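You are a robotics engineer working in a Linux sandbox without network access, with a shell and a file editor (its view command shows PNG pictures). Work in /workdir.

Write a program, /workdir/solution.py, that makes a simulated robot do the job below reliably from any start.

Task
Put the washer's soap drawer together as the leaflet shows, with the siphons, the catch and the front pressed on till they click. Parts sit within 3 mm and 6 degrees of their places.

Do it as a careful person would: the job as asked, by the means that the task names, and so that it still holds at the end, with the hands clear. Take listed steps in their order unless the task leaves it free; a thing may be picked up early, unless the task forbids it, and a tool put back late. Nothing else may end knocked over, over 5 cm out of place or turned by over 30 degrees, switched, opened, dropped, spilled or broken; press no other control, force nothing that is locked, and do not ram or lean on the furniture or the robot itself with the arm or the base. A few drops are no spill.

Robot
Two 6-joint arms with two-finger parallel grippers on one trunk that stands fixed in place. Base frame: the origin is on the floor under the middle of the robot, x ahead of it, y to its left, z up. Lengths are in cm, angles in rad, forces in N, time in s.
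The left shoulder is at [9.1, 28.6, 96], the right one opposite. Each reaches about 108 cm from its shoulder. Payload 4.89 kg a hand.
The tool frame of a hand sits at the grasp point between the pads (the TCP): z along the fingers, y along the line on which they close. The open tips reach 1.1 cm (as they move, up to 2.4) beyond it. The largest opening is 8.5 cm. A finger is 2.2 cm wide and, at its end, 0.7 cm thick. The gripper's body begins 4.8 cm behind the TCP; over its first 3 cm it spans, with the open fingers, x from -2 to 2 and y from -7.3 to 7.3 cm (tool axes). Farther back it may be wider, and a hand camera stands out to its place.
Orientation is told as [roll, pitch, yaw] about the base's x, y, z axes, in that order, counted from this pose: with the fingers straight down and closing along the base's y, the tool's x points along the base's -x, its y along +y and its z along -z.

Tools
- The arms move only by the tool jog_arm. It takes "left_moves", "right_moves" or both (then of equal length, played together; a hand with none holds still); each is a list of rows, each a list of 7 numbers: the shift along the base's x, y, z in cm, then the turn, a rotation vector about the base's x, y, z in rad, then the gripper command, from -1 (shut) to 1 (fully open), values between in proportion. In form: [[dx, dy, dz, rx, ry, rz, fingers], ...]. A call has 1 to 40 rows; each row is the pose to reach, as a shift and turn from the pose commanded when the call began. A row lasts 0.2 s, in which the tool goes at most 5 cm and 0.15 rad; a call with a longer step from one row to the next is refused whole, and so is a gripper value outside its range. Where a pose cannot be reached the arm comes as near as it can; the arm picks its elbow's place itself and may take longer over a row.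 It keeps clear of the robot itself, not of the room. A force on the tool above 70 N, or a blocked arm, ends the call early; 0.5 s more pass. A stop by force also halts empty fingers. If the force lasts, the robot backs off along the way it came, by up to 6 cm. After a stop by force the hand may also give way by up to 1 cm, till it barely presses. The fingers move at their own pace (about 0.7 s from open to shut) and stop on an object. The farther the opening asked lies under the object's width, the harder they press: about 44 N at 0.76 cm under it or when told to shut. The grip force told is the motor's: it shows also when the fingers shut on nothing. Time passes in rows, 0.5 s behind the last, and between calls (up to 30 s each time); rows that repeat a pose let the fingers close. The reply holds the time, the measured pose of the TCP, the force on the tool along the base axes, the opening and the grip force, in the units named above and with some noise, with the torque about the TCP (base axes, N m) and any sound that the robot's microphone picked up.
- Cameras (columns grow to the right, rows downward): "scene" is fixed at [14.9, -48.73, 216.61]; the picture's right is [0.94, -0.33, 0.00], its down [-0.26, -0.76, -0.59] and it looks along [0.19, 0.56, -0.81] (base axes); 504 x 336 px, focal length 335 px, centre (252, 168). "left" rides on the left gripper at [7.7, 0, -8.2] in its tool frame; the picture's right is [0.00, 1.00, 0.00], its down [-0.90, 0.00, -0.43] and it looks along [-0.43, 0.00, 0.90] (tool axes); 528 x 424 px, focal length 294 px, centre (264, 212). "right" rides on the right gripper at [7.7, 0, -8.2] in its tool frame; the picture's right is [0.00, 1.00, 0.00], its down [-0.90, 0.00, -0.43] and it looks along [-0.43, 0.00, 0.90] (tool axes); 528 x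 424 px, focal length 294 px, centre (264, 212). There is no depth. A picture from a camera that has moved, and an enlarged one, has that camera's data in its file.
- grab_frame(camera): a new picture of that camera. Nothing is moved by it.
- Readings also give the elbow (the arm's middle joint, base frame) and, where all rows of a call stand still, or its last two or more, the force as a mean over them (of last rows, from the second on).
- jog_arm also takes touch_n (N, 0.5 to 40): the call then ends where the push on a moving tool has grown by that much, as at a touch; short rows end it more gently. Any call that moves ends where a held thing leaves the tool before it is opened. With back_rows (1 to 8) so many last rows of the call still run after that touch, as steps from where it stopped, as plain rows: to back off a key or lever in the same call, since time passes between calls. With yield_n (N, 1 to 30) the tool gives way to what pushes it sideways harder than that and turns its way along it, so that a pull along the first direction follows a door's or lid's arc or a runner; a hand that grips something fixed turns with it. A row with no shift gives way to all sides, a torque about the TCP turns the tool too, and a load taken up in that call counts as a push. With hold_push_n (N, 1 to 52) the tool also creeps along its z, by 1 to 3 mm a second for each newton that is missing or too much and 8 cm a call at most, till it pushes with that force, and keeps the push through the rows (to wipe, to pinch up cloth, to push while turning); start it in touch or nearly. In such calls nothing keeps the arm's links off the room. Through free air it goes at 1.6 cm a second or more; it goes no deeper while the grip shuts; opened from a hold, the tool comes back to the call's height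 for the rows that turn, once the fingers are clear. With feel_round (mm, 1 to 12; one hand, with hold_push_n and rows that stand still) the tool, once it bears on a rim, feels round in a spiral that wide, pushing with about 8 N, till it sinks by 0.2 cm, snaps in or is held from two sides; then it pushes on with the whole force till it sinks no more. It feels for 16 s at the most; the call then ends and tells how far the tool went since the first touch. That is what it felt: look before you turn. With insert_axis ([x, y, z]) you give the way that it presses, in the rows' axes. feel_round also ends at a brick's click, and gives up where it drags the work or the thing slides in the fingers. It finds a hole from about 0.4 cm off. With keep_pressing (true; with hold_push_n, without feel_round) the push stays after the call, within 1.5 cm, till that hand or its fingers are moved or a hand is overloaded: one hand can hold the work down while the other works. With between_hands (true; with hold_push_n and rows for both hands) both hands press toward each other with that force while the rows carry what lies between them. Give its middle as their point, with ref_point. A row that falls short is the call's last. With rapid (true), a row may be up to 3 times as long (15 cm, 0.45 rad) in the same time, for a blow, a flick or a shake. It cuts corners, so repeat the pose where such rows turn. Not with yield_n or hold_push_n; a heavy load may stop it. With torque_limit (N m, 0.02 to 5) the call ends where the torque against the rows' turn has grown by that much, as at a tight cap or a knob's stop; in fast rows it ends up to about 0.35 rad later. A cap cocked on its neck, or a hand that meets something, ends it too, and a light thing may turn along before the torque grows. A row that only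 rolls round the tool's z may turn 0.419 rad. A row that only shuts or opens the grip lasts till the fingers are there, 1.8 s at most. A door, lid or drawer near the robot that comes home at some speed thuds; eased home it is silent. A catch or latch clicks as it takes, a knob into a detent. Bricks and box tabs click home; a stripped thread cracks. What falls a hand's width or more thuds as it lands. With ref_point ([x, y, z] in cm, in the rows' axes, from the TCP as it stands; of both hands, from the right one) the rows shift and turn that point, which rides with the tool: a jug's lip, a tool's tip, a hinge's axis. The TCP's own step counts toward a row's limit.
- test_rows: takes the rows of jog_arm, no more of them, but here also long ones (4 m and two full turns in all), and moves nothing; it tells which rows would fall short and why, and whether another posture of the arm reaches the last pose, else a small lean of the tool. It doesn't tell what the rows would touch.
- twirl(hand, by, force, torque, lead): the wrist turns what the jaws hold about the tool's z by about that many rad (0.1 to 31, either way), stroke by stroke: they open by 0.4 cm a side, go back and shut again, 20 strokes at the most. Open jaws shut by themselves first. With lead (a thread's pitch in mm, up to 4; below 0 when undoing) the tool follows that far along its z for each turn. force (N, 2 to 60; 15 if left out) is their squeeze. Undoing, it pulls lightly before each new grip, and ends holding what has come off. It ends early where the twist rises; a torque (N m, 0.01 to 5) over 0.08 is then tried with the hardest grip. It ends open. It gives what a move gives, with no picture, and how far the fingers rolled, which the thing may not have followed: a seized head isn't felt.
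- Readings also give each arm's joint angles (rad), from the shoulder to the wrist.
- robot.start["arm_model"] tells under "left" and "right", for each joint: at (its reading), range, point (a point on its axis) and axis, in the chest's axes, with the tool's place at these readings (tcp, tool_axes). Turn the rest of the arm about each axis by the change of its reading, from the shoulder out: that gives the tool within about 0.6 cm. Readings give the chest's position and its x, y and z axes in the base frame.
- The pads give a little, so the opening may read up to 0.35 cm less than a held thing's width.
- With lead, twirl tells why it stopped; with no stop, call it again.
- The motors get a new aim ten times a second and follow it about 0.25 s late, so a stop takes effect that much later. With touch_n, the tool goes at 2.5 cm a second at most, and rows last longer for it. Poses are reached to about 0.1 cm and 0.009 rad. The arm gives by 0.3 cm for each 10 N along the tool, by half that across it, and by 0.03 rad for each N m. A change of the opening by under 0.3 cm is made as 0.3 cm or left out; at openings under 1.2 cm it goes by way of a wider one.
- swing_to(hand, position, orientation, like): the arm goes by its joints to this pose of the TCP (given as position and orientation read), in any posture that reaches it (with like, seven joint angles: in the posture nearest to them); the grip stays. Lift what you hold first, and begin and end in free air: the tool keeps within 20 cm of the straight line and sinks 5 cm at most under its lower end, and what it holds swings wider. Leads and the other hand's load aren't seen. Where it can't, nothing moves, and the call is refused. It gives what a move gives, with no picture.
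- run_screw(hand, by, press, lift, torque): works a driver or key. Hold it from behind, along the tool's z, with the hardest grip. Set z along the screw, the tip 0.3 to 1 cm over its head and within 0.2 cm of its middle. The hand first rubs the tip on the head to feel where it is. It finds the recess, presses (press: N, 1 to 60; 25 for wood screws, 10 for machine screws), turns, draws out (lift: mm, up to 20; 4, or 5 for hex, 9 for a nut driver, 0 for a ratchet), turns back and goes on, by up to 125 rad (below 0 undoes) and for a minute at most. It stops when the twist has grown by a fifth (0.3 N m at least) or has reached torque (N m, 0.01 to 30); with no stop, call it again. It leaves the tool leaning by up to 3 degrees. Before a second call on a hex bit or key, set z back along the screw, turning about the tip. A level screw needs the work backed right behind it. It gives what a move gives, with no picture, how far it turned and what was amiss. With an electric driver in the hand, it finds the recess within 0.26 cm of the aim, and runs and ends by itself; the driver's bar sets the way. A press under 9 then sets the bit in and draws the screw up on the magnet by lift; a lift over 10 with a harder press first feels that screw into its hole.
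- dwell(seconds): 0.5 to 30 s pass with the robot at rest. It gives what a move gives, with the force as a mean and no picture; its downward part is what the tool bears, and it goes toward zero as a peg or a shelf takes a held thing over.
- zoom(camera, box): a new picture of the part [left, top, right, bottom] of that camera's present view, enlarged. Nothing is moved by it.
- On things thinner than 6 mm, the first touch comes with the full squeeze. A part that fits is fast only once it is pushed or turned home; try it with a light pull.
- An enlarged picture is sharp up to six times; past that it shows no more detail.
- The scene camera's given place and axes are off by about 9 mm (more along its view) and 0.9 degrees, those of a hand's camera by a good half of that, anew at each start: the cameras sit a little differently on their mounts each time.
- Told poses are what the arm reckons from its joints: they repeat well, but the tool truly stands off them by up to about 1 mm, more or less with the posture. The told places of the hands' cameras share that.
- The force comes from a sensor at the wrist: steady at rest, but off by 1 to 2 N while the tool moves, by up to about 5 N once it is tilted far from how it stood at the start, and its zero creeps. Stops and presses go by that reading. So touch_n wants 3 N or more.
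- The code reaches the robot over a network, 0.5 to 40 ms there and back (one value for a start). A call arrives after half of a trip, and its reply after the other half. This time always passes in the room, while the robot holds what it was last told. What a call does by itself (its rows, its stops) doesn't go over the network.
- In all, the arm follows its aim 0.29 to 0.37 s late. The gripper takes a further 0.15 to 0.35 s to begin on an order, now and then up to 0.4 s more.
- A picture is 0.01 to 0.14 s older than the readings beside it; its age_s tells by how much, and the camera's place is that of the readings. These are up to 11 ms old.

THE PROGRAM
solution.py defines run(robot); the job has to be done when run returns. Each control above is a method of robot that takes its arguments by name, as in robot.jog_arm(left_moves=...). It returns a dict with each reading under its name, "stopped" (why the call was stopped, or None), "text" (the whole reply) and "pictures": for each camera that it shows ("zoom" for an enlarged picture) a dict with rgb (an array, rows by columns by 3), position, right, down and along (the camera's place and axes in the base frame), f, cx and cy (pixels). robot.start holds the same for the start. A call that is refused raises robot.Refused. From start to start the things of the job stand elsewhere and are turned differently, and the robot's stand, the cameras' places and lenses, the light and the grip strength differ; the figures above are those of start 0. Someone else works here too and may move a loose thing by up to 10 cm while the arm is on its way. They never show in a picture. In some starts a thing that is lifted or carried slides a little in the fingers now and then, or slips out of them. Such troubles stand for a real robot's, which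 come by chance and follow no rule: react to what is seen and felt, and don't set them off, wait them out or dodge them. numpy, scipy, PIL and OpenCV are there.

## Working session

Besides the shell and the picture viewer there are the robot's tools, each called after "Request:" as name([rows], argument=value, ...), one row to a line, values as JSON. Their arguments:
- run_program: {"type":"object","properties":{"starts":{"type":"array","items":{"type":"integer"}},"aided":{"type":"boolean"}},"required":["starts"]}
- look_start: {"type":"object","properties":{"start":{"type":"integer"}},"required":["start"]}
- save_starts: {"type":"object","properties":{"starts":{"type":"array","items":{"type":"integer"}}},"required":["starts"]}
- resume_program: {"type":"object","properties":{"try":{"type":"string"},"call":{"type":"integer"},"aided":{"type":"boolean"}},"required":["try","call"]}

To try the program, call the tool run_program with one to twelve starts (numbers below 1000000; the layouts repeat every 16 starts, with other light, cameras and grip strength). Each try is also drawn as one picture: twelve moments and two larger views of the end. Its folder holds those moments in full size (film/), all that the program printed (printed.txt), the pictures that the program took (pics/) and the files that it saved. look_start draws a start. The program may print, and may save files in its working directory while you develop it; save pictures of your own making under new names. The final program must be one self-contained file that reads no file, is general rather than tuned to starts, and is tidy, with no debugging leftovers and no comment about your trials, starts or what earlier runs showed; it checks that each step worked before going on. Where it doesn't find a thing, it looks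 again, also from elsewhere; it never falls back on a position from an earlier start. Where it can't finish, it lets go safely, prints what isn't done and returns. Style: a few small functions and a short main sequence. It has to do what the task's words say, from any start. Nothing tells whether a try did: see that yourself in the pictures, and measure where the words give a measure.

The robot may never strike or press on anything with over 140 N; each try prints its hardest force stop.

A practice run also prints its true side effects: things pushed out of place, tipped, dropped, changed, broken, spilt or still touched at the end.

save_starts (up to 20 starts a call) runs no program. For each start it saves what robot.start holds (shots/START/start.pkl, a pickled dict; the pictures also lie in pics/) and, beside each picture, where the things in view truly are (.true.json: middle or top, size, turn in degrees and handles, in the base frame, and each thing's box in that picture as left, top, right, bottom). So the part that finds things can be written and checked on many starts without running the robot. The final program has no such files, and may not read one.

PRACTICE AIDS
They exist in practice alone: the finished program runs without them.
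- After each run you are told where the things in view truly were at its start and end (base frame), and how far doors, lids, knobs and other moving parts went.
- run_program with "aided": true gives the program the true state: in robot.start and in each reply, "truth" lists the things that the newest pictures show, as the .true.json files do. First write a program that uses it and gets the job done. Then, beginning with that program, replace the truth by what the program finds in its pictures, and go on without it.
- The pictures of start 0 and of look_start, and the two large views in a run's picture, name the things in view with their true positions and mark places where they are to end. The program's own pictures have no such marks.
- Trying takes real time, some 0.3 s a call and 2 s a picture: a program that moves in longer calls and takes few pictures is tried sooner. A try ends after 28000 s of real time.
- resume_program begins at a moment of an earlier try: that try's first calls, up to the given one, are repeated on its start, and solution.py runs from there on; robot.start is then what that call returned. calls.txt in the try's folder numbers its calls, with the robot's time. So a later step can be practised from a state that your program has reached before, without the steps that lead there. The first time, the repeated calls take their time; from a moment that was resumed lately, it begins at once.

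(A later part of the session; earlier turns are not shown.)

```bash
cd /workdir; cat dev/b_*.py; cat dev/c_*.py
```

```text
# ---------------------------------------------------------------- the things of the job

def both(block, axis=1):
    """A block and its mirror image."""
    return [block, (block[0] * (1 - 2 * np.eye(3)[axis]), block[1])]


def tub_shape():
    """Origin under the middle of the rim, x toward the end that takes the front."""
    blocks = [box((-12, 12), (-7.35, 7.35), (0, 0.4)),
              lathe([(0.6, 0.4), (0.6, 3.5), (0.46, 3.65)], -7, 4.8),
              lathe([(0.45, 0.4), (0.45, 3.5), (0.31, 3.65)], -2.5, 0),
              box((-11, -8.4), (-1.4, 1.4), (0.4, 3.7)),
              box((-10.3, -9.1), (-0.4, 0.4), (3.7, 4.95)),
              box((12.39, 12.79), (-4.5, 4.5), (0, 3.96))]
    blocks += both(box((11.7, 12), (-7.35, 7.35), (0, RIM), 0.05), axis=0)
    for y in (2.4, 7.2):
        blocks += both(box((-12, 12), (y - 0.15, y + 0.15), (0, RIM), 0.05))
    return Shape(blocks, spacing=0.3)


class FingerMarks:
    """The lines on the wide-open fingertips along which a lighter area meets the black."""
    middle = np.zeros(3)
    LINES = [((1.1, 4.41, -2.4), (1.1, 4.41, 0.3), -Y), ((1.1, 4.925, -2.4), (1.1, 4.925, 0.1), Y),
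             ((-1.1, 4.26, -2.2), (-1.1, 4.26, 0.3), X), ((-0.4, 4.26, 1.12), (0.4, 4.26, 1.12), -Z),
             ((1.1, 4.5, -2.62), (1.1, 4.85, -2.62), -Z)]

    def edges(self, eye, up, outline_only):
        points, across = [], []
        for (a, b, darker), side in product(np.array(self.LINES), ([1, 1, 1], [1, -1, 1])):
            line = np.linspace(a, b, 12) * side
            normal = unit(np.cross((b - a) * side, line - eye))
            points += list(line)
            across += list(normal * np.sign(normal @ (darker * side))[:, None])
        return np.array(points), np.array(across), np.ones(len(points), bool)


RIM = 4.9
PLATE = Shape([box((-0.15, 0.15), (-2.19, 2.19), (0, 4.4)),
               box((-0.6, 0.6), (-1.4, 1.4), (4.2, 5.8), 0.16)])
GRILLE = Shape([box((-2.95, 2.95), (-2.19, 2.19), (0, 0.4)),
                box((-1.4, 1.4), (-0.6, 0.6), (0.2, 2.6), 0.16)])
CATCH = Shape([box((-2.43, -0.13), (-0.95, 0.95), (0, 1.6)),
               prism([(-0.2, 0.08), (2.35, 0.08), (2.35, 0.62), (-0.2, 1.32)], 1, (-0.87, 0.87), 0.08)])
FRONT = Shape([box((-0.7, 0.6), (-8.5, 8.5), (0, 6.8), 0.05),
               box((-1.55, -0.6), (-8.5, 8.5), (4.95, 6.8), 0.05),
               *both(box((-1.55, -0.6), (3.55, 8.5), (0, 6.8), 0.05)),
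               box((0, 1.6), (-4.5, 4.5), (2.9, 3.9), 0.42)], spacing=0.2)
TRAY = Shape([*both(box((10.6, 11), (-10.8, 10.8), (0, 1.4), 0.14), axis=0),
              *both(box((-9.8, 9.8), (11.6, 12), (0, 1.4), 0.14))], spacing=0.3)
RACK = Shape([box((-0.65, 0.65), (-2.5, 2.5), (0, 1.4))], spacing=0.3)
GUIDES = Shape([box((x - 0.6, x + 0.6), (y - 0.55, y + 0.55), (0.4, 4.6))
                for x, y in ((2, 2.4), (2, 7.2), (-3, -2.4), (-3, -7.2))])   # the plates' ribs
LEAFLET = Shape([prism([(13, 0), (60, 0), (60, 28), (28, 28)], 1, (-26, 26))], spacing=1.0)

# Where the pads may close on a thing: a point, the line through it along which they close,
# the width there, and how far the fingertips should reach past the point.
Pinch = namedtuple("Pinch", "point axis width bite")


@dataclass(eq=False)
class Thing:
    name: str
    shape: Shape
    colour: tuple = None     # hue, its tolerance (degrees), least saturation; None if white
    spins: int = 1           # in how many turns about its z it is the same
    pinches: tuple = ()
    rests: tuple = ()        # the ways up in which it may be let go, in groups, the best first
    seat: np.ndarray = None  # its pose in the tub
    entry: float = 0.0       # how far above the seat it first meets the tub
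    top: tuple = None        # where it is pressed
    clicks: bool = False
    proof: float = 0.5       # the share of its edges that must be seen to believe in it


def siphon(name, tube, colour, x, y):
    shape = Shape([lathe([(tube, 0.3), (tube, 5.2), (tube - 0.2, 5.4)]),
                   lathe([(tube + 0.4, 0), (tube + 0.4, 0.15), (tube, 0.4)])])
    pinches = [Pinch((0, 0, 4), Y, 2 * tube, 1.2), Pinch((0, 0, 2.2), Y, 2 * tube, 0.6),
               Pinch((0, 0, 4.9), Y, 2 * tube, 0.29), Pinch((0, 0, 2.7), Z, 5.4, 0.6)]
    return Thing(name, shape, colour, 32, pinches, [[Z], [(1, 0, -0.08)]],
                 pose((x, y, 0.4)), 3.25, (0, 0, 5.4), True)


def plate(name, colour, x, y):
    pinches = [Pinch((0, 0, 5.3), Y, 2.8, 0.6), Pinch((0, 0, 5.3), X, 1.2, 0.6),
               *(Pinch((0, 0, z), Y, 4.38, 0.6) for z in (3, 0.6)),
               *(Pinch((0, y, 2), X, 0.3, 0.9) for y in (-1.5, 1.5)),
               *(Pinch((x, 0, 2.9), Z, 5.8, 0.6) for x in (-0.2, 0.2))]
    return Thing(name, PLATE, colour, 2, pinches,
                 [[(1, 0, 0.1)], [(1, 0, -0.8), (0.4, 1, 0), (0.4, -1, 0)]],
                 pose((x, y, 0.4)), 4.5, (0, 0, 5.8))


FINGERS = Thing("fingers", FingerMarks())
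TUB = Thing("tub", tub_shape(), pinches=[
    *(Pinch((x, y, 4.2), Y, 0.3, 0.9) for x, y in product((3, -8, 8), (-7.2, 7.2))),
    *(Pinch((-11.85, y, 4.2), X, 0.3, 0.9) for y in (-4.8, 4.8))])
PARTS = [
    siphon("green siphon", 0.95, (125, 22, 0.27), -7, 4.8),
    siphon("blue siphon", 0.8, (222, 14, 0.3), -2.5, 0),
    plate("teal baffle", (177, 18, 0.35), 2, 4.8),
    plate("orange gate", (25, 13, 0.5), -3, -4.8),
    Thing("grille", GRILLE, (264, 25, 0.12), 2,
          [Pinch((0, 0, 1.8), Y, 1.2, 0.9), Pinch((0, 0, 1.8), X, 2.8, 0.6),
           Pinch((0, 0, 0.2), X, 5.9, 0.6), Pinch((0, 0, 0.2), Y, 4.38, 0.6)],
          [[Z], [(0, 0.4, 1), (0.4, 0, 1)], [(0, 1.2, 1), (1.2, 0, 1)],
           [(0, 0.81, -0.59), (0.82, 0, -0.58)], [-Z]],
          pose((8.7, 0, 3.5)), 1.4, (0, 0, 2.6)),
    Thing("catch", CATCH, (352, 23, 0.08), 1,
          [Pinch((-1.28, 0, 1.2), Y, 1.9, 0.6), Pinch((-1.28, 0, 0.3), Y, 1.9, 0.6),
           *(Pinch((0, y, 0.5), X, 4.86, 0.6) for y in (0, -0.5, 0.5)),
           Pinch((-1.9, 0, 0.8), Z, 1.6, 0.6)],
          [[Z], [(0, 0.6, 1), (0, -0.6, 1)], [Y, -Y, X, (-1, 0, 0.3)],
           [(0, 1, -0.45), (0, -1, -0.45), (1, 0, -0.33)], [(-0.26, 0, -0.97)]],
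          pose((-8.42, 0, 3.7)), 1.35, (-1.28, 0, 1.6), True),
    Thing("front", FRONT, None, 1,
          [Pinch((-0.48, -0.8, 6.1), X, 2.15, 0.9),
           *(Pinch((-0.48, y, z), X, 2.15, 0.6) for y, z in product((-7, 7), (1.4, 5.4))),
           *(Pinch((-0.48, y, 3.4), Z, 6.8, 0.6) for y in (-6.5, 6.5))],
          [[Z], [Y, -Y], [X, (-1, 0, 0.3), (-1, 0, -0.3), -Z]],
          pose((13.62, 0, 0)), RIM, (-0.48, 0, 6.8), True, 0.66),
]


def tip_depth(width):
    """How far the fingertips reach beyond the TCP at an opening."""
    return np.sqrt(5.75 ** 2 - (width / 2 - 0.55) ** 2) - 3.3


@lru_cache(maxsize=None)
def gripper_shape(width, whole=False):
    """Pads, fingers and linkage in the tool frame; the whole has palm, wrist and camera too."""
    y, z = width / 2, tip_depth(width)
    finger = [(y + 0.7, z - 0.5), (y + 1.2, z - 1.1), (y + 1.6, z - 3.8), (y + 0.1, z - 3.8)]
    links = [(y + 0.1, z - 3.9), (y + 1.8, z - 3.6), (y + 3.1, z - 5.3), (6.5, -9), (0.6, -8)]
    blocks = (both(box((-1.1, 1.1), (y, y + 0.75), (z - 3.75, z)))
              + both(prism(finger, 0, (-0.9, 0.9))) + both(prism(links, 0, (-1.9, 1.9))))
    body = [box((-3.8, 3.8), (-4.3, 4.3), (-18, -7.6)), box((-6, 6), (-6, 6), (-30, -18)),
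            box((5, 10.3), (-2.5, 2.5), (-11, -7))]
    return Shape(blocks + body * whole, spacing=0.5)


# ---------------------------------------------------------------- seeing

CELL = 0.3
Fit = namedtuple("Fit", "pose support count")


class View:
    """A picture, the pose of its camera, and the shapes known to stand in its way."""

    def __init__(self, picture, camera, blockers=()):
        self.rgb = cv2.GaussianBlur(picture["rgb"].astype(np.float32), (0, 0), 0.6)
        self.hsv = cv2.cvtColor(self.rgb, cv2.COLOR_RGB2HSV)
        self.camera, self.eye, self.blockers = camera, camera[:3, 3], list(blockers)
        self.f, self.centre = picture["f"], np.array([picture["cx"], picture["cy"]]) - 0.5
        self.size = np.array(self.rgb.shape[1::-1])

    def pixels(self, points):
        seen = place(inv(self.camera), points)
        return self.f * seen[..., :2] / np.maximum(seen[..., 2:], 0.1) + self.centre

    def point_at(self, pixel, height):
        ray = np.insert((pixel - self.centre) / self.f, 2, 1, axis=-1) @ self.camera[:3, :3].T
        return self.eye + ray * (height - self.eye[2]) / np.minimum(ray[..., 2:], -1e-3)

    def read(self, image, points):
        """An image's values at a 2-D array of points; NaN outside the picture."""
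        return cv2.remap(image, self.pixels(points).astype(np.float32), None, cv2.INTER_LINEAR,
                         borderValue=(np.nan,) * 4)

    def shows(self, points, beyond=1.0):
        """Which points lie in the picture with no known shape before them (or `beyond` them)."""
        pixels = self.pixels(points)
        shown = ((pixels > 5) & (pixels < self.size - 5)).all(1)
        for shape, frame in self.blockers:
            back = inv(frame)
            shown[shown] = ~shape.hides(place(back, self.eye), place(back, points[shown]),
                                        beyond, 0.1)
        return shown


def likeness(hsv, colour):
    """How well pixels match a part's colour, from 0 to 1. In glare a colour turns paler, and
    toward yellow, cyan or magenta."""
    hue, tolerance, saturation = colour
    glare = 0.3 * ((hsv[..., 2] - 235) / 15).clip(0, 1)
    drift = glare * np.clip(60 - hue % 120, -20, 40)
    off = abs((hsv[..., 0] - hue - drift + 180) % 360 - 180) - abs(drift)
    return (((tolerance - off) / 6 + 0.5).clip(0, 1) * (hsv[..., 2] > 20)
            * ((hsv[..., 1] - saturation * (1 - glare)) / 0.2).clip(0, 1))


def trace(view, points, across, falling, colour, reach):
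    """Seeks the edge across each point. Gives its distance and its weight, 0 if none is seen.

    A coloured part's edge must lead out of its colour, a `falling` one into the darker."""
    step = np.maximum(norm(points - view.eye, axis=1) / view.f, reach / 12)
    count = int(np.clip(reach / step.mean(), 3, 12))
    ticks = np.arange(-count - 4, count + 5)
    rgb = view.read(view.rgb, points[:, None] + (step[:, None] * across)[:, None] * ticks[:, None])
    change = rgb[:, 2:-4] - rgb[:, 4:-2]
    if colour:
        inside = likeness(cv2.cvtColor(np.nan_to_num(rgb), cv2.COLOR_RGB2HSV), colour)
        strength, gate = norm(change, axis=2), (1.5 * (inside[:, :-6] - inside[:, 6:])).clip(0, 1)
    else:
        strength, gate = np.where(falling[:, None], change.mean(2), abs(change.mean(2))), 1.0
    strength, gate = np.nan_to_num([strength.clip(0), gate * np.ones_like(strength)])
    before, here, after = strength[:, :-2], strength[:, 1:-1], strength[:, 2:]
    merit = np.sqrt(here) * gate[:, 1:-1] * (here >= before) * (here > after)
    best = np.arange(len(points)), (merit * np.exp(-(ticks[4:-4] / count) ** 2)).argmax(1)
    shift = (after - before)[best] / np.maximum(2 * (2 * here - before - after)[best], 1e-6)
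    weight = ((merit[best] ** 2 - 3) / 12).clip(0, 1)
    return (ticks[4:-4][best[1]] + shift.clip(-1, 1)) * step, weight


def refine(thing, guess, views, doubt, reaches=(0.6, 0.4, 0.25, 0.15, 0.1)):
    """Fits a thing's edges to the views, near a guess that is good to `doubt` (shifts and turns
    about the thing's own axes). Gives the pose, the share of its edge points that were seen
    and how many there were."""
    middle, change, where = thing.shape.middle, np.zeros(6), guess
    prior = np.diag(1 / np.square([*doubt[:5], 1e-4 if thing.spins > 2 else doubt[5]]))
    for reach in reaches:
        rows, misses, weights, slack = [], [], [], []
        for view in views:
            points, across, falling = thing.shape.edges(
                place(inv(where), view.eye), where[2, :3], bool(thing.colour))
            shown = view.shows(place(where, points))
            if shown.sum() < 12:
                continue
            points, across = points[shown], across[shown]
            miss, weight = trace(view, place(where, points), across @ where[:3, :3].T,
                                 falling[shown], thing.colour, reach)
            rows += list(np.c_[across, np.cross(points - middle, across)])
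            misses, weights = np.r_[misses, miss], np.r_[weights, weight]
            slack = np.r_[slack, 0.02 + 0.6 * norm(place(where, points) - view.eye, axis=1) / view.f]
        if not rows:
            return Fit(guess, 0.0, 0)
        rows, step = np.array(rows), np.zeros(6)
        for scale in reach * np.array([1, 0.6, 0.4, 0.25, 0.15, 0.15]):
            trust = weights / (1 + ((misses - rows @ step) / scale) ** 2) ** 2
            trust *= 30 / len(rows) / (0.1 * reach) ** 2
            step = np.linalg.solve(rows.T * trust @ rows + prior,
                                   rows.T * trust @ misses - prior @ change)
        change += step
        where = guess @ pose(middle + change[:3], change[3:]) @ pose(-middle)
    return Fit(where, np.mean((weights > 0.3) & (abs(misses - rows @ step) < slack)), len(rows))


def grid(ticks):
    """A level square of points."""
    return np.stack(np.meshgrid(ticks, ticks, 0, indexing="ij"), -1)[:, :, 0]


def slope_maps(view, thing, centre, half):
    """Lays a view flat round a centre. Tells for 16 directions where the thing may end that way."""
    image = 100 * likeness(view.hsv, thing.colour) if thing.colour else view.rgb.mean(2)
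    ticks = np.arange(-2 * half, 2 * half + 1) * CELL / 2
    points = centre + grid(ticks)
    flat = view.read(image.astype(np.float32), points)
    flat[~view.shows(points.reshape(-1, 3), 1 if thing.colour else 4).reshape(flat.shape)] = np.nan
    flat = cv2.GaussianBlur(flat, (0, 0), 0.8)
    along_x, along_y = np.nan_to_num(np.gradient(flat))
    maps = []
    for angle in np.arange(16) * np.pi / 8:
        fall = -along_x * np.cos(angle) - along_y * np.sin(angle)
        aside = abs(along_x * np.sin(angle) - along_y * np.cos(angle))
        near = cv2.dilate(((fall - 1.5 * aside) / 8).clip(0, 1).astype(np.float32), np.ones((3, 3)))
        maps.append(cv2.GaussianBlur(near, (0, 0), 1.2)[::2, ::2])
    return [maps[k] - (maps[k - 4] + maps[k - 12]) / 2 for k in range(16)]


def guesses(thing, view, ups, spot, span, count):
    """The poses that match best, of a thing that lies within `span` of a spot and on its level,
    with one of `ups` on top."""
    shape, found, levels, floor = thing.shape, [], {}, spot[2]
    rim, half = int(1.6 * shape.radius / CELL), int(span / CELL)
    for up, yaw in product(ups, np.arange(0, 2 * np.pi, 0.6 / shape.radius)):
        where = shape.resting(up, yaw, spot)
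        points, across, falling = shape.edges(place(inv(where), view.eye), where[2, :3],
                                              bool(thing.colour), 2 if thing.colour else 3)
        keep = np.flatnonzero(falling | bool(thing.colour) | (not falling.any()))
        keep = keep[::len(keep) // 80 + 1]
        points, beside = place(where, points[keep]), place(where, (points + 0.1 * across)[keep])
        level = floor + round(2 * (np.median(points[:, 2]) - floor)) / 2
        if level not in levels:
            levels[level] = slope_maps(view, thing, np.r_[spot[:2], level], half + rim)
        points, beside = [view.point_at(view.pixels(p), level) for p in (points, beside)]
        ways = np.rint(np.arctan2(*(beside - points).T[1::-1]) * 8 / np.pi).astype(int)
        cells = (np.rint((points - spot)[:, :2] / CELL).astype(int) + rim).clip(0, 2 * rim)
        score = sum(levels[level][way][i:i + 2 * half + 1, j:j + 2 * half + 1]
                    for way, (i, j) in zip(ways, cells)) / len(ways)
        where[:2, 3] += (np.array(np.unravel_index(score.argmax(), score.shape)) - half) * CELL
        found.append((score.max(), where))
    best = []
    for _, where in sorted(found, key=lambda entry: -entry[0]):
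        if len(best) < count and all(gap(where, b)[0] > 3 or gap(where, b)[1] > 0.4 for b in best):
            best.append(where)
    return best


def weigh(thing, where, views):
    """The evidence for a pose: the edge points seen, less those missed. Also the share seen."""
    fits = [refine(thing, where, [view], [0.3] * 3 + [0.01] * 3, (0.25, 0.15, 0.1)) for view in views]
    seen = sum(fit.support * fit.count for fit in fits)
    count = max(sum(fit.count for fit in fits), 40 * thing.shape.radius)
    return 2 * seen - count, seen / count


def blobs(thing, view, height):
    """The middles of the patches that have a part's colour and size, the largest first."""
    mask = (likeness(view.hsv, thing.colour) > 0.5).astype(np.uint8)
    _, _, stats, middles = cv2.connectedComponentsWithStats(mask)
    spots = view.point_at(middles[1:], height)
    areas = stats[1:, cv2.CC_STAT_AREA] * (norm(spots - view.eye, axis=1) / view.f) ** 2
    return [spots[k] for k in np.argsort(-areas) if 0.7 < areas[k] < 60][:20]


class Room:
    """How far the points round the tub are from anything that does not look like bare table."""
    HALF, STEP = 50, 0.5

    def __init__(self, view, tub):
        self.points = tub[:3, 3] + grid(np.arange(-self.HALF, self.HALF, self.STEP))
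        red, green, blue = np.log(view.read(cv2.medianBlur(view.rgb, 5), self.points) + 1).T
        tint = np.array([green - (red + blue) / 2, (red - blue) / 3, green / 12]).T
        covered = TUB.shape.hides(place(inv(tub), view.eye),
                                  place(inv(tub), self.points.reshape(-1, 3)), margin=1.0)
        covered = covered.reshape(red.shape)
        beside_tub = (cv2.dilate(covered.astype(np.uint8), np.ones((17, 17))) > 0) & ~covered
        bare = norm(tint - np.nanmedian(tint[beside_tub], 0), axis=2) < 0.075
        bare = cv2.medianBlur((covered | bare).astype(np.uint8), 5)
        self.clearance = cv2.distanceTransform(bare, cv2.DIST_L2, 5) * self.STEP

    def under(self, shape, where):
        """The least clearance under a shape."""
        cells = np.rint((place(where, shape.samples[:, :3]) - self.points[0, 0]) / self.STEP)
        return self.clearance[tuple(cells[:, :2].astype(int).clip(0, len(self.points) - 1).T)].min()
```

```bash
cd /workdir; cat dev/d_*.py; cat dev/e_*.py
```

```text
# ---------------------------------------------------------------- the arms

DOWN = np.diag([-1.0, 1.0, -1.0])   # the tool's axes at zero roll, pitch and yaw
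OPEN = 8.52
ARM_LENGTH, WRIST_AHEAD, WRIST_ASIDE, WRIST_BACK = 81.6, 10.0, 13.4, 24.2


def tool_pose(position, angles):
    return pose(position, Rotation.from_euler("xyz", angles).as_matrix() @ DOWN)


def camera_pose(picture):
    axes = np.transpose([picture[key] for key in ("right", "down", "along")])
    return pose(picture["position"], Rotation.from_matrix(axes).as_matrix())


def backed(tool, distance):
    return tool @ pose(-distance * Z)


class Hand:
    """An arm with its gripper and camera. `load` is the thing held, `grip` its pose in the tool
    and `thickness` the opening at which it was taken."""

    def __init__(self, robot, side, sounds):
        start = robot.start
        self.robot, self.side, self.lens = robot, side, start["pictures"][side]
        self.base = np.add(start["chest position"], start["arm_model"][side]["point"][0])
        self.opening, self.sounds = OPEN, sounds
        self.load, self.grip, self.thickness = None, None, 0.0
        self.note(start)
        self.mount = self.told_mount = inv(self.tool) @ camera_pose(self.lens)

    def note(self, reply):
        self.tool = tool_pose(reply[self.side + "_position"], reply[self.side + "_orientation"])
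        self.width = reply[self.side + "_grip_width"]
        self.sounds += re.findall("snap|pop", str(reply.get("heard")))

    def picture(self, points=None):
        """A new picture; if points are given, enlarged so that it just holds them."""
        if points is None:
            picture = self.robot.grab_frame(camera=self.side)["pictures"][self.side]
        else:
            view = View(self.lens, self.tool @ self.mount)
            pixels = view.pixels(points).clip(0, view.size)
            half = view.size * np.clip((np.ptp(pixels, axis=0) / view.size).max(), 1 / 6, 0.99) / 2
            middle = ((pixels.min(0) + pixels.max(0)) / 2).clip(half, view.size - half)
            part = np.r_[middle - half, middle + half].tolist()
            picture = self.robot.zoom(camera=self.side, box=part)["pictures"]["zoom"]
        self.tool = camera_pose(picture) @ inv(self.told_mount)
        return picture

    def calibrate(self):
        """Finds from its wide-open fingers how the camera truly sits. Tells whether that worked."""
        views = [View(self.picture(), self.mount)]
        fits = [refine(FINGERS, pose(shift), views, [1] * 3 + [0.02] * 3, (0.4, 0.3, 0.2, 0.1))
                for shift in product((-0.9, -0.3, 0.3, 0.9), repeat=3)]
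        best = refine(FINGERS, max(fits, key=lambda fit: fit.support).pose, views,
                      [1] * 3 + [0.02] * 3, (0.15, 0.1, 0.06, 0.04, 0.03))
        if best.support > 0.85:
            self.mount = inv(best.pose) @ self.mount
        return best.support > 0.85

    def wrist(self, tools):
        return tools[..., :3, 3] - WRIST_BACK * tools[..., :3, 2] - self.base

    def bearing(self, tools):
        """The direction in which the arm points at these poses."""
        x, y, _ = np.moveaxis(self.wrist(tools), -1, 0)
        return np.arctan2(y, x) + np.sign(self.base[1]) * np.arcsin(WRIST_ASIDE / np.hypot(x, y))

    def spare(self, tools):
        """How much farther the arm could stretch at these poses."""
        angle = self.bearing(tools)
        normal = np.stack([-np.sin(angle), np.cos(angle), 0 * angle], -1)
        arm = self.wrist(tools) - WRIST_AHEAD * unit(np.cross(tools[..., :3, 2], normal))
        return ARM_LENGTH - norm(np.cross(arm, normal), axis=-1)

    def nearer(self, tool, spare=0.8):
        """A pose in free air, drawn toward the robot till it is in reach."""
        while self.spare(tool) < spare:
            tool = pose(0.3 * unit((self.base - tool[:3, 3]) * (X + Y))) @ tool
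        return tool

    def strain(self, tools, most_lean):
        """How awkward these poses are for the arm; infinite for those that it should not take."""
        lean, spare = np.arccos(-tools[..., 2, 2].clip(-1, 1)), self.spare(tools)
        twist = abs(wrap(np.arctan2(-tools[..., 0, 1], tools[..., 1, 1]) - self.bearing(tools)))
        across = -np.sign(self.base[1]) * (self.wrist(tools) + self.base)[..., 1]
        able = ((lean < most_lean) & (abs(tools[..., 2, 1]) < 0.45) & (twist < 2.8)
                & (spare > 0.3) & (across < 24))
        return np.where(able, lean + 2 * lean ** 2 + 0.1 * twist ** 2 + (1.8 - spare).clip(0), np.inf)

    def path(self, start, goal, step=np.inf, turn=0.13):
        """Poses from one to another, turning the way round that the wrist allows."""
        ends = []
        for tool in (start, goal):
            roll, pitch, yaw = Rotation.from_matrix(tool[:3, :3] @ DOWN).as_euler("xyz")
            ends.append([*tool[:3, 3], roll, pitch,
                         self.bearing(tool) + wrap(yaw - self.bearing(tool))])
        count = int(max(gap(start, goal)[0] / step, norm(np.diff(ends, axis=0)[0, 3:]) / turn)) + 1
        return [tool_pose(v[:3], v[3:]) for v in np.linspace(*ends, count + 1)[1:]]

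    def rows(self, tools):
        rows, turn = [], np.zeros(3)
        for tool in tools:
            short = turn_of(tool @ inv(self.tool))
            turn = min(short, short - 2 * np.pi * unit(short), key=lambda way: norm(way - turn))
            rows.append([*(tool - self.tool)[:3, 3], *turn, min(2 * self.opening / OPEN - 1, 1)])
        return {self.side + "_moves": np.array(rows).tolist()}

    def reaches(self, *tools):
        """Whether the arm can go from here through these poses."""
        way = [t for a, b in zip((self.tool, *tools), tools) for t in self.path(a, b, turn=0.8)]
        return "fall short" not in self.robot.test_rows(**self.rows(way))["text"]

    def jog(self, tools, **options):
        """Plays poses as rows. Tells whether they ended early, as `options` may ask for."""
        reply = self.robot.jog_arm(**self.rows(tools), **options)
        self.note(reply)
        if self.load and (self.width < self.thickness / 3 or "left the tool" in reply["text"]):
            name, self.load = self.load.name, None
            raise Trouble(f"the {name} slipped out of the fingers")
        if "out of reach" in reply["text"] and gap(self.tool, tools[-1])[0] > 0.5:
            raise Trouble(f"the {self.side} arm does not reach")
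        if reply["stopped"] and not options:
            raise Trouble(reply["stopped"])
        return bool(reply["stopped"])

    def move(self, goal, step=3.0, **options):
        """Goes straight to a pose and comes to rest. Tells whether it touched on the way."""
        for _ in range(4):
            tools = [self.nearer(t, 0.1) for t in self.path(self.tool, goal, step, 0.1)] + [goal]
            touched = self.jog(tools[:28], **options)
            if touched or len(tools) <= 28:
                return touched
        raise Trouble(f"the {self.side} arm does not get there")

    def settle(self, goal, point=(0, 0, 0)):
        """Goes to a pose nearby, minding most where a point of the tool's frame comes to lie."""
        self.move(goal, 0.8)
        for _ in range(6):
            miss = place(goal, point) - place(self.tool, point)
            if norm(miss[:2]) > 0.04:
                self.jog([pose(miss) @ self.tool] * 2)

    def fingers(self, opening):
        if abs(opening - self.opening) > 0.05:
            self.opening = opening
            self.jog([self.tool] * 2)

    def release(self):
        """Opens just enough to let go, and draws back."""
        self.load = None
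        self.fingers(self.width + SLACK)
        self.move(self.nearer(backed(self.tool, 4)), 1.0)


# ---------------------------------------------------------------- finding things

LOOKOUTS = [(80, -1), (78, -30), (78, 30), (60, 20), (60, -20), (92, 40), (92, -40),
            (68, 55), (68, -55)]
TABLE_HEIGHT = 74.0   # roughly; it is measured once the tub is found
STEEP, ASLANT = 0.2, -0.25   # the tool's pitch for a look from above and from the side
LOOSE, STANDING = [1, 1, 0.5, 0.15, 0.15, 0.15], [1, 1, 0.3, 0.004, 0.004, 0.1]
FINE = (0.6, 0.4, 0.25, 0.15, 0.1, 0.06)
ALL_WAYS = [up for up in product((-1, 0, 1), repeat=3) if any(up)]


class Bench:
    """The two hands, and what is known of the table and the things on it."""

    def __init__(self, robot):
        self.where, self.done, self.sounds = {}, [], []
        self.hands = [Hand(robot, side, self.sounds) for side in ("left", "right")]
        self.leaflet, self.daring, self.jammed = None, 0.0, False

    @property
    def table(self):
        return self.where[TUB][2, 3] if TUB in self.where else TABLE_HEIGHT

    @property
    def clicked(self):
        return self.sounds[-1:] == ["snap"]

    def things(self):
        """The poses of all known things, loose, fitted or held."""
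        return {**self.where, **{part: self.where[TUB] @ part.seat for part in self.done},
                **{hand.load: hand.tool @ hand.grip for hand in self.hands if hand.load}}

    def shapes_besides(self, thing):
        return [(other.shape, at) for other, at in self.things().items() if other is not thing]

    def middle(self, thing):
        return place(self.where[thing], thing.shape.middle)

    def hand_for(self, spot):
        return self.hands[int(spot[1] < 0)]

    def use(self, spot):
        """The hand on the side of a spot. The other one makes way."""
        hand = self.hand_for(spot)
        self.park(self.hands[1 - self.hands.index(hand)])
        return hand

    def park(self, hand):
        self.travel(hand, tool_pose((48, 1.3 * hand.base[1], self.table + 30), (0, 0, 0)))

    def travel(self, hand, goal):
        """Takes a hand and its load up, over all that stands on the table, and down to a pose."""
        points = gripper_shape(0, True).corners
        if hand.load:
            points = np.vstack([points, place(hand.grip, hand.load.shape.corners)])
        hang = max(-(points @ t[2, :3]).min() for t in [hand.tool] + hand.path(hand.tool, goal))
        tops = [place(at, shape.corners)[:, 2].max() for shape, at in self.shapes_besides(hand.load)]
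        height = max(tops, default=self.table) + 1.2 + hang
        way = [hand.nearer(raised(t, max(height - t[2, 3], 0))) for t in (hand.tool, goal)]
        for tool, step in zip(way + [goal], (1.5, 2.5, 1.5)):
            if not np.allclose(hand.tool, tool, atol=0.2) or gap(hand.tool, tool)[1] > 0.02:
                hand.move(tool, step)

    def look_at(self, spot, swing=0.0, pitch=STEEP, distance=43):
        """Turns a hand's camera on a spot, from high above and clear of the fingers."""
        hand = self.use(spot)
        tool = tool_pose((0, 0, 0), (0, pitch, swing))
        tool[:3, 3] = np.r_[spot[:2], self.table + 2] - place(tool @ hand.mount, (0, -4, distance))
        self.travel(hand, hand.nearer(tool))
        hand.fingers(OPEN)
        return hand

    def view(self, hand, thing, points=None):
        """A hand's view of a thing, in which all else that is known counts as in the way."""
        picture = hand.picture(points)
        fingers = gripper_shape(round(hand.width, 1)), hand.tool
        return View(picture, hand.tool @ hand.mount, [fingers, *self.shapes_besides(thing)])

    def close_up(self, hand, thing, margin=0.8):
        corners = place(self.things()[thing], thing.shape.corners)
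        return self.view(hand, thing, np.vstack([corners + d for d in cube(margin)]))


def on_table(spot):
    return 35 < spot[0] < 112 and abs(spot[1]) < 75


def cube(half):
    return box(*[(-half, half)] * 3)[0]


def ways_up(thing):
    return [Z] + [up for group in thing.rests for up in group if up is not Z]


def suspects(bench, thing, view):
    """The spots in a wide view at which a thing may be, the likeliest first."""
    floor, centre = bench.table + 0.2, view.point_at(view.size / 2, bench.table)
    areas = [(spot, 3, 2) for spot in blobs(thing, view, floor + 2)] if thing.colour else [(centre, 32, 8)]
    fits = [refine(thing, guess, [view], LOOSE) for spot, span, count in areas if on_table(spot)
            for guess in guesses(thing, view, ways_up(thing), np.r_[spot[:2], floor], span, count)]
    fits.sort(key=lambda fit: (0.3 - fit.support) * fit.count)
    spots = [place(fit.pose, thing.shape.middle) for fit in fits
             if fit.support > (0.15 if thing.colour else 0.3)]
    return [spot for k, spot in enumerate(spots) if on_table(spot)
            and all(norm(spot - earlier) > 4 for earlier in spots[:k])][:3]


def is_borne(bench, thing, where):
    """Whether a thing at a pose would rest on the table, or on something known."""
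    height = place(where, thing.shape.corners)[:, 2].min() - bench.table
    return height > -1 and (height < 1.8 or any(thing.shape.meets(shape, inv(where) @ at, 0.6)
                                                for shape, at in bench.shapes_besides(thing)))


def recognise(bench, thing, views, spot):
    """The pose near a spot that explains the views best, or None. The thing is first taken to
    rest on the table; if a part fits badly so, to lean on something or to lie on top of it."""
    found, stages = [(-np.inf, 0.0, None)], [(ways_up(thing), 0.2)]
    for lift in (0.2, 2.4, 4.6) if thing in PARTS else ():
        if lift < 1 or any(shape.holds(place(inv(at), [[*spot[:2], bench.table + lift - 1]]), 3)
                           for shape, at in bench.shapes_besides(thing)):
            stages.append((ALL_WAYS, lift))
    for ups, lift in stages:
        poses = [refine(thing, guess, views, LOOSE).pose for view in views
                 for guess in guesses(thing, view, ups, np.r_[spot[:2], bench.table + lift], 6, 5)]
        found += [(*weigh(thing, where, views), where) for where in poses
                  if is_borne(bench, thing, where)]
        _, support, best = max(found, key=lambda entry: entry[0])
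        if support > 0.7:
            break
    return best if support > thing.proof else None


def examine(bench, thing, spot):
    """Looks at a spot from three sides, or along the channels if it lies at the tub.
    If the thing is there, notes its pose and says so."""
    looks, corners = [(-0.55, ASLANT), (0, STEEP), (0.55, ASLANT)], cube(0.7 * thing.shape.radius + 2)
    if thing.colour and (abs(place(inv(bench.where[TUB]), spot)[:2]) < (13, 11)).all():
        along = np.arctan2(*bench.where[TUB][1::-1, 0])
        looks = [(along, 0, 28), (wrap(along + np.pi / 2), STEEP, 28), (wrap(along + np.pi), 0, 28)]
    views = [bench.view(bench.look_at(spot, *look), thing, spot + corners) for look in looks]
    where = recognise(bench, thing, views, spot)
    if where is None:
        return False
    if where[2, 2] > 0.997:
        level = pose(place(where, thing.shape.middle), np.cross(where[:3, 2], Z))
        where = refine(thing, level @ pose(-level[:3, 3]) @ where, views, STANDING).pose
    bench.where[thing] = where
    return True


def find(bench, thing, *near):
    """Looks for a thing near the spots given, and then from one lookout after the other."""
    examined = []
    for lookout in [*near, *LOOKOUTS]:
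        for spot in suspects(bench, thing, bench.view(bench.look_at(lookout), thing)):
            if all(norm(spot - earlier) > 3 for earlier in examined):
                if examine(bench, thing, spot):
                    return
                examined.append(spot)
    raise Lost(f"the {thing.name} is nowhere to be seen")


def track(bench, hand, thing, views):
    """Adds a close view of a thing at rest to `views`, and fits the thing to them all."""
    views.append(bench.close_up(hand, thing))
    doubt = STANDING if bench.where[thing][2, 2] > 0.999 else LOOSE
    last = refine(thing, bench.where[thing], views[-1:], doubt)
    if last.count > 25 and last.support < thing.proof / 2:
        raise Trouble(f"the {thing.name} is not where it was")
    bench.where[thing] = refine(thing, bench.where[thing], views, doubt, FINE).pose


def track_load(bench, hand, axis):
    """Measures anew how the load sits in the fingers, which close along an axis of it."""
    view, across = bench.close_up(hand, hand.load), 1 - axis
    doubt = np.r_[0.01 + 0.1 * across, 0.003 + 0.03 * axis]
    fit = refine(hand.load, hand.tool @ hand.grip, [view], doubt, FINE)
    if fit.support < hand.load.proof / 2:
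        raise Trouble(f"the {hand.load.name} has shifted in the fingers")
    hand.grip = inv(hand.tool) @ fit.pose
```

```bash
cd /workdir; cat dev/f_*.py; cat dev/g_*.py
```

```text
# ---------------------------------------------------------------- choosing a grasp

SLACK = 0.8   # how much wider than their load the fingers open to let go
Grasp = namedtuple("Grasp", "tool pinch cost")   # tool: the tool's pose in the thing's frame
Plan = namedtuple("Plan", "grasp start opening goal")


@lru_cache(maxsize=None)
def grasps(thing):
    """All ways to pinch a thing, from all round and with a deep or a shallow bite."""
    found = []
    for rank, pinch in enumerate(thing.pinches):
        for sign, k, bite, aside in product((1, -1), range(32), np.arange(pinch.bite, 0, -0.3),
                                            (0, 0.7, -0.7)):
            along = pose(turn=k * np.pi / 16 * pinch.axis)[:3, :3] @ (X if pinch.axis[2] else -Z)
            axes = np.c_[np.cross(sign * pinch.axis, along), sign * pinch.axis, along]
            tool = pose(pinch.point, axes) @ pose((aside, 0, bite - tip_depth(pinch.width)))
            found.append(Grasp(tool, pinch, (rank > 0) + 1.5 * (pinch.bite - bite) + abs(aside)))
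    return found


def over_table(bench, thing, poses, grasp, width):
    """At which of a thing's poses the gripper that holds it stays above the table."""
    def heights(frames, points):
        return frames[..., 2, :3] @ points.T + frames[..., 2, 3:]

    corners = gripper_shape(round(width, 1), True).corners
    floor = heights(poses, thing.shape.corners).min(-1).clip(max=bench.table + 0.45)
    needed = np.where(corners[:, 2] > -1, 0.1, 0.3 - 0.2 * corners[:, 2])
    return (heights(poses @ grasp.tool, corners) - needed).min(-1) > floor


def is_clear(bench, thing, where, grasp, opening):
    """Whether the gripper has room round a thing, both open and closed on it."""
    leaflet = pose(np.maximum(bench.leaflet, where[:3, 3] - (9, 99, 99)))
    others = [(thing.shape, where), *bench.shapes_besides(thing), (LEAFLET, leaflet)]
    return over_table(bench, thing, where, grasp, opening) and not any(
        gripper_shape(round(width, 1), True).meets(shape, inv(where @ grasp.tool) @ at, 0.0)
        for width in (grasp.pinch.width + 0.1, opening) for shape, at in others)


def plan_move(bench, hand, thing, goals, costs, most_lean):
    """The easiest grasp with which a hand can bring a thing to one of the goals, or None."""
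    def strain(poses, grasp):
        return np.where(over_table(bench, thing, poses, grasp, grasp.pinch.width),
                        hand.strain(poses @ grasp.tool, most_lean), np.inf)

    starts, options = spun(bench.where[thing], thing.spins if thing.spins > 2 else 1), []
    for grasp in grasps(thing):
        picks = strain(starts, grasp)
        if picks.min() < np.inf:
            puts = strain(goals, grasp) + costs
            cost = grasp.cost + picks.min() + puts.min() + bench.daring * np.random.rand()
            options += [(cost, grasp, picks, puts)] * int(cost < np.inf)
    for _, grasp, picks, puts in sorted(options, key=lambda option: option[0]):
        width = grasp.pinch.width
        start, opening = next(((start, opening) for opening in (min(width + 2.6, OPEN), width + SLACK)
                               for start in easiest(starts, picks)
                               if is_clear(bench, thing, start, grasp, opening)), (None, 0))
        goal = next((goal for goal in easiest(goals, puts)
                     if opening and is_clear(bench, thing, goal, grasp, width + SLACK)), None)
        if goal is not None and hand.reaches(start @ grasp.tool, goal @ grasp.tool):
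            return Plan(grasp, start, opening, goal)
    return None


def easiest(poses, costs):
    return [poses[k] for k in np.argsort(costs)[:12] if costs[k] < np.inf]


def plan_fitting(bench, hand, part):
    """A way to put a part straight into the tub. One that cannot stand may be held aslant."""
    seats = bench.where[TUB] @ spun(part.seat, part.spins)
    turns = np.array([gap(seat, bench.where[part])[1] for seat in seats]) * (part.spins == 2)
    if part.rests[0][0] is Z:
        return plan_move(bench, hand, part, seats, 0.3 * turns, 0.45)
    return plan_move(bench, hand, part, np.r_[seats, raised(seats, 1.2)],
                     np.r_[0.3 * turns, 2 + 0.3 * turns], 1.02)


def plan_righting(bench, hand, part):
    """A way to set a part down in a tray, as much nearer to upright as one grasp allows.
    If it has to lie, its top is to point at the robot: so the next grasp can right it."""
    others = KDTree(np.vstack([place(at, shape.samples[:, :3])[:, :2]
                               for shape, at in bench.shapes_besides(part)]))
    spots = [spot for thing, at in bench.where.items() if thing.shape is TRAY
             for spot in place(at, grid(np.arange(-8, 8.1)).reshape(-1, 3))
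             if hand.strain(tool_pose(spot + 12 * Z, (0, 0, 0)), 0.1) < np.inf]
    if not spots:
        return None
    spot = max(spots, key=lambda spot: others.query(spot[:2])[0] - 0.1 * norm(spot - bench.middle(part)))
    spot[2], goals, costs = bench.table + 0.4, [], []
    for rank, group in enumerate(part.rests):
        for up, k in product(group, range(16)):
            for goal in spun(part.shape.resting(up, k * np.pi / 8, spot), min(part.spins, 2)):
                if others.query(place(goal, part.shape.corners)[:, :2])[0].min() > 1:
                    top_away = goal[:3, 2] @ unit((spot - hand.base) * (X + Y))
                    turn = gap(goal, bench.where[TUB])[1] * (part.spins == 1)
                    goals += [goal, raised(goal, 0.8)]
                    costs += [10 * rank + 2 * top_away + turn + extra for extra in (0, 5)]
    return goals and plan_move(bench, hand, part, np.array(goals), np.array(costs), 1.02)


# ---------------------------------------------------------------- the steps

ATTEMPTS = 10
NUDGES = [(0, 0), (0.12, 0), (-0.12, 0), (0, 0.15), (0, -0.15), (0.25, 0), (-0.25, 0),
          (0, 0.3), (0, -0.3)]


def survey(bench):
    """Gauges both cameras, and finds the tub, the parts and the trays in which they stand."""
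    for hand in bench.hands:
        spots = [np.array((x, hand.base[1] * share, 0)) for share in (0.6, 1) for x in (72, 84, 60)]
        if not any(bench.look_at(spot, pitch=ASLANT).calibrate() for spot in spots):
            raise Trouble(f"the {hand.side} camera could not be gauged")
    find(bench, TUB)
    bench.leaflet = bench.where[TUB][:3, 3]
    for last, part in zip([TUB] + PARTS, PARTS):
        find(bench, part, bench.middle(last))
    for plate in PARTS[2:4]:
        bench.where[Thing("rack", RACK)] = bench.where[plate]
    for parts in (PARTS[:4], PARTS[4:]):
        examine(bench, Thing("tray", TRAY), np.mean([bench.middle(part) for part in parts], 0))


def look_again(bench, part):
    """Finds the tub and a part anew, and looks whether the loose parts near it have shifted."""
    find(bench, TUB, bench.middle(TUB))
    for other in PARTS[len(bench.done) + 1:]:
        if norm(bench.middle(other) - bench.middle(part)) < 18:
            examine(bench, other, bench.middle(other))
    find(bench, part, bench.middle(part))


def take(bench, hand, thing, plan):
    """Closes in on a thing, looking at each step whether it is still there, and grips it."""
    bench.where[thing], grasp, views = plan.start, plan.grasp, []
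    bench.travel(hand, hand.nearer(backed(plan.start @ grasp.tool, 12)))
    track(bench, hand, thing, views)
    hand.fingers(plan.opening)
    hand.move(hand.nearer(backed(bench.where[thing] @ grasp.tool, 5)), 2.0)
    track(bench, hand, thing, views)
    goal = bench.where[thing] @ grasp.tool
    if hand.move(goal, 0.5, touch_n=5) and gap(hand.tool, goal)[0] > 0.3:
        raise Trouble(f"the fingers met something on the way to the {thing.name}")
    track(bench, hand, thing, views)
    hand.settle(bench.where[thing] @ grasp.tool)
    hand.fingers(0)
    if abs(hand.width - grasp.pinch.width) > 0.35:
        hand.fingers(plan.opening)
        raise Trouble(f"the fingers did not close on the {thing.name}")
    off = inv(hand.tool) @ bench.where[thing] @ grasp.tool
    hand.load, hand.thickness = thing, hand.width
    hand.grip = pose(off[:3, 3] * (X + Z), turn_of(off) * Y) @ inv(grasp.tool)


def set_down(bench, hand, goal):
    """Lowers the load till it stands, and lets go."""
    part, tool = hand.load, goal @ inv(hand.grip)
    bench.travel(hand, hand.nearer(raised(tool, 1.5)))
    hand.move(raised(tool, -0.6), 0.2, touch_n=4)
    bench.where[part] = hand.tool @ hand.grip
    hand.release()


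def rearrange(bench, part):
    """Sets a part down where it can be gripped anew or, if it is hemmed in, a loose neighbour."""
    def distance(thing):
        outline = place(bench.where[thing], thing.shape.samples[:, :3])
        return (thing is not part) * norm(outline - bench.middle(part), axis=1).min()

    for thing in sorted((thing for thing in PARTS if thing not in bench.done), key=distance):
        if distance(thing) < part.shape.radius + 4:
            hand = bench.use(bench.middle(thing))
            plan = plan_righting(bench, hand, thing)
            if plan:
                take(bench, hand, thing, plan)
                return set_down(bench, hand, plan.goal)
    raise Trouble(f"the {part.name} cannot be gripped as it lies")


def bring_tub_near(bench):
    """Slides the tub over bare table, if need be, till the arms reach all seats still empty."""
    def spare(tub):
        return min(bench.hand_for(bench.middle(part)).spare(
            tool_pose(place(tub @ part.seat, part.top) + 7 * Z, (0, 0, 0)))
            for part in PARTS if part not in bench.done)

    tub = bench.where[TUB]
    if spare(tub) > 1:
        return
    hand = bench.look_at(bench.middle(TUB) - 6 * X, pitch=ASLANT)
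    room, goals, costs = Room(bench.view(hand, TUB), tub), [], []
    for back, aside, turn in product(range(0, 28), range(-10, 11, 2), (0, -0.15, 0.15, -0.3, 0.3)):
        half, goal = [pose((-s * back, s * aside, 0)) @ tub @ pose(turn=s * turn * Z) for s in (0.5, 1)]
        if spare(goal) > 1.6:
            clearance = min(room.under(TUB.shape, half), room.under(TUB.shape, goal))
            goals += [goal] * int(clearance > 0)
            costs += [0.2 * np.hypot(back, aside) + 3 * abs(turn) + max(3 - clearance, 0)] * int(clearance > 0)
    plan = goals and plan_move(bench, hand, TUB, np.array(goals), np.array(costs), 0.45)
    if not plan:
        raise Trouble("the tub cannot be brought within reach")
    take(bench, hand, TUB, plan)
    hand.move(plan.goal @ inv(hand.grip), 0.8)
    bench.where[TUB] = plan.goal
    hand.release()
    if not examine(bench, TUB, bench.middle(TUB)):
        raise Trouble("the tub is not where it was put")


def insert(bench, hand, part, plan):
    """Carries the held part to the tub, lines it up, feels it into its seat and lets go."""
    def tool(x, y, z):
        return bench.where[TUB] @ pose((x, y, z)) @ seat @ inv(hand.grip)

    seat, views = inv(bench.where[TUB]) @ plan.goal, []
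    entry = part.entry - (seat - part.seat)[2, 3]
    bench.travel(hand, hand.nearer(tool(3, 0, RIM + 3.5 - seat[2, 3])))
    track_load(bench, hand, plan.grasp.pinch.axis)
    track(bench, hand, TUB, views)
    hand.move(hand.nearer(tool(0, 0, RIM + 3 - seat[2, 3])), 1.5)
    hand.move(tool(0, 0, max(entry, RIM - seat[2, 3]) + 0.5), 1.0)
    track_load(bench, hand, plan.grasp.pinch.axis)
    track(bench, hand, TUB, views)
    for x, y in NUDGES:
        hand.settle(tool(x, y, entry + 0.4), hand.grip[:3, 3])
        hand.move(tool(x, y, -0.3), 0.25, touch_n=6)
        if (hand.tool - tool(0, 0, 0))[2, 3] < entry / 2:
            bench.where[part] = hand.tool @ hand.grip
            hand.release()
            return
        hand.move(raised(hand.tool, 0.4))
    raise Trouble(f"the {part.name} does not go in")


def press_home(bench, hand, part):
    """Presses a part down with the shut fingertips till it clicks, or lightly if it has no click."""
    top, home = place(bench.where[part], part.top), place(bench.where[TUB] @ part.seat, part.top)
    yaw = np.arctan2(-hand.tool[0, 1], hand.tool[1, 1])
    tool = tool_pose(np.r_[top[:2], home[2] + tip_depth(0)], (0, 0, yaw))
    above = raised(tool, max(top[2] - home[2], 0) + 1.5)
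    bench.travel(hand, above)
    hand.fingers(0)
    hand.settle(raised(above, -0.8))
    hand.move(raised(tool, -0.6), 0.25, touch_n=5)
    for force in (20, 30, 40, 52) if part.clicks else (8,):
        if not bench.clicked:
            hand.jog([hand.tool] * 6, hold_push_n=force)
    height = (hand.tool - tool)[2, 3]
    hand.move(hand.nearer(raised(above, 5)), 1.5)
    bench.jammed = (part.clicks and not bench.clicked) or abs(height) > 0.4
    if bench.jammed:
        raise Trouble(f"the {part.name} did not go home")


def check_seated(bench, hand, part):
    """Looks whether a part sits within 3 mm and 6 degrees of its place; in doubt, from higher up."""
    hand.fingers(OPEN)
    views = []
    for _ in range(3):
        bench.where[part] = bench.where[TUB] @ part.seat
        track(bench, hand, TUB, views)
        seat, view = bench.where[TUB] @ part.seat, bench.close_up(hand, part)
        view.blockers.append((GUIDES, bench.where[TUB]))
        fit = refine(part, seat, [view], [0.3, 0.3, 0.03, 0.005, 0.005, 0.05], FINE[1:])
        distance, angle = gap(fit.pose, seat)
        if fit.support > 0.3 and distance < 0.3 and angle < 0.1:
            return
        hand.move(hand.nearer(raised(hand.tool, 6)))
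    raise Trouble(f"the {part.name} is not seen in its place")


def in_seat(bench, part):
    """Whether a part was last seen well on its way into its seat."""
    off = inv(bench.where[TUB] @ part.seat) @ bench.where[part]
    return norm(off[:2, 3]) < 0.5 and off[2, 3] < part.entry / 2 and off[2, 2] > 0.985


def advance(bench, part):
    """Fits a part if one grasp can do it, else sets it down more upright. Tells if it is fitted."""
    bring_tub_near(bench)
    hand = bench.use(bench.middle(part))
    if not bench.clicked and (bench.jammed or not in_seat(bench, part)):
        plan = plan_fitting(bench, hand, part)
        if not plan:
            rearrange(bench, part)
            return False
        take(bench, hand, part, plan)
        insert(bench, hand, part, plan)
    press_home(bench, hand, part)
    check_seated(bench, hand, part)
    return True


def empty_hands(bench):
    """Puts back whatever is held and draws the hands up."""
    for hand in bench.hands:
        if hand.load in PARTS:
            set_down(bench, hand, bench.where[hand.load])
        elif hand.load:
            hand.release()
        elif hand.tool[2, 3] < bench.table + 15:
            hand.move(hand.nearer(backed(hand.tool, 4)), 1.0)


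def fit(bench, part):
    """Works on a part till it is fitted, looking anew after each move and each mishap."""
    bench.sounds.clear()
    searches = 0
    for attempt in range(ATTEMPTS):
        bench.daring = 0.3 * attempt
        try:
            if attempt:
                empty_hands(bench)
                look_again(bench, part)
            if advance(bench, part):
                bench.done.append(part)
                return
        except (Trouble, bench.hands[0].robot.Refused) as trouble:
            print(f"{part.name}: {trouble}")
            searches += isinstance(trouble, Lost)
            if searches == 2:
                break
    raise Trouble(f"the {part.name} could not be fitted")


def assemble(bench):
    survey(bench)
    for part in PARTS:
        fit(bench, part)


def withdraw(bench):
    for hand in bench.hands:
        bench.park(hand)


def run(robot):
    bench = Bench(robot)
    for stage in (assemble, empty_hands, withdraw):
        try:
            stage(bench)
        except (Trouble, robot.Refused) as trouble:
            print(f"Stopped: {trouble}")
    missing = [part.name for part in PARTS if part not in bench.done]
    print("Not fitted: " + ", ".join(missing) if missing else "The drawer is put together.")
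```

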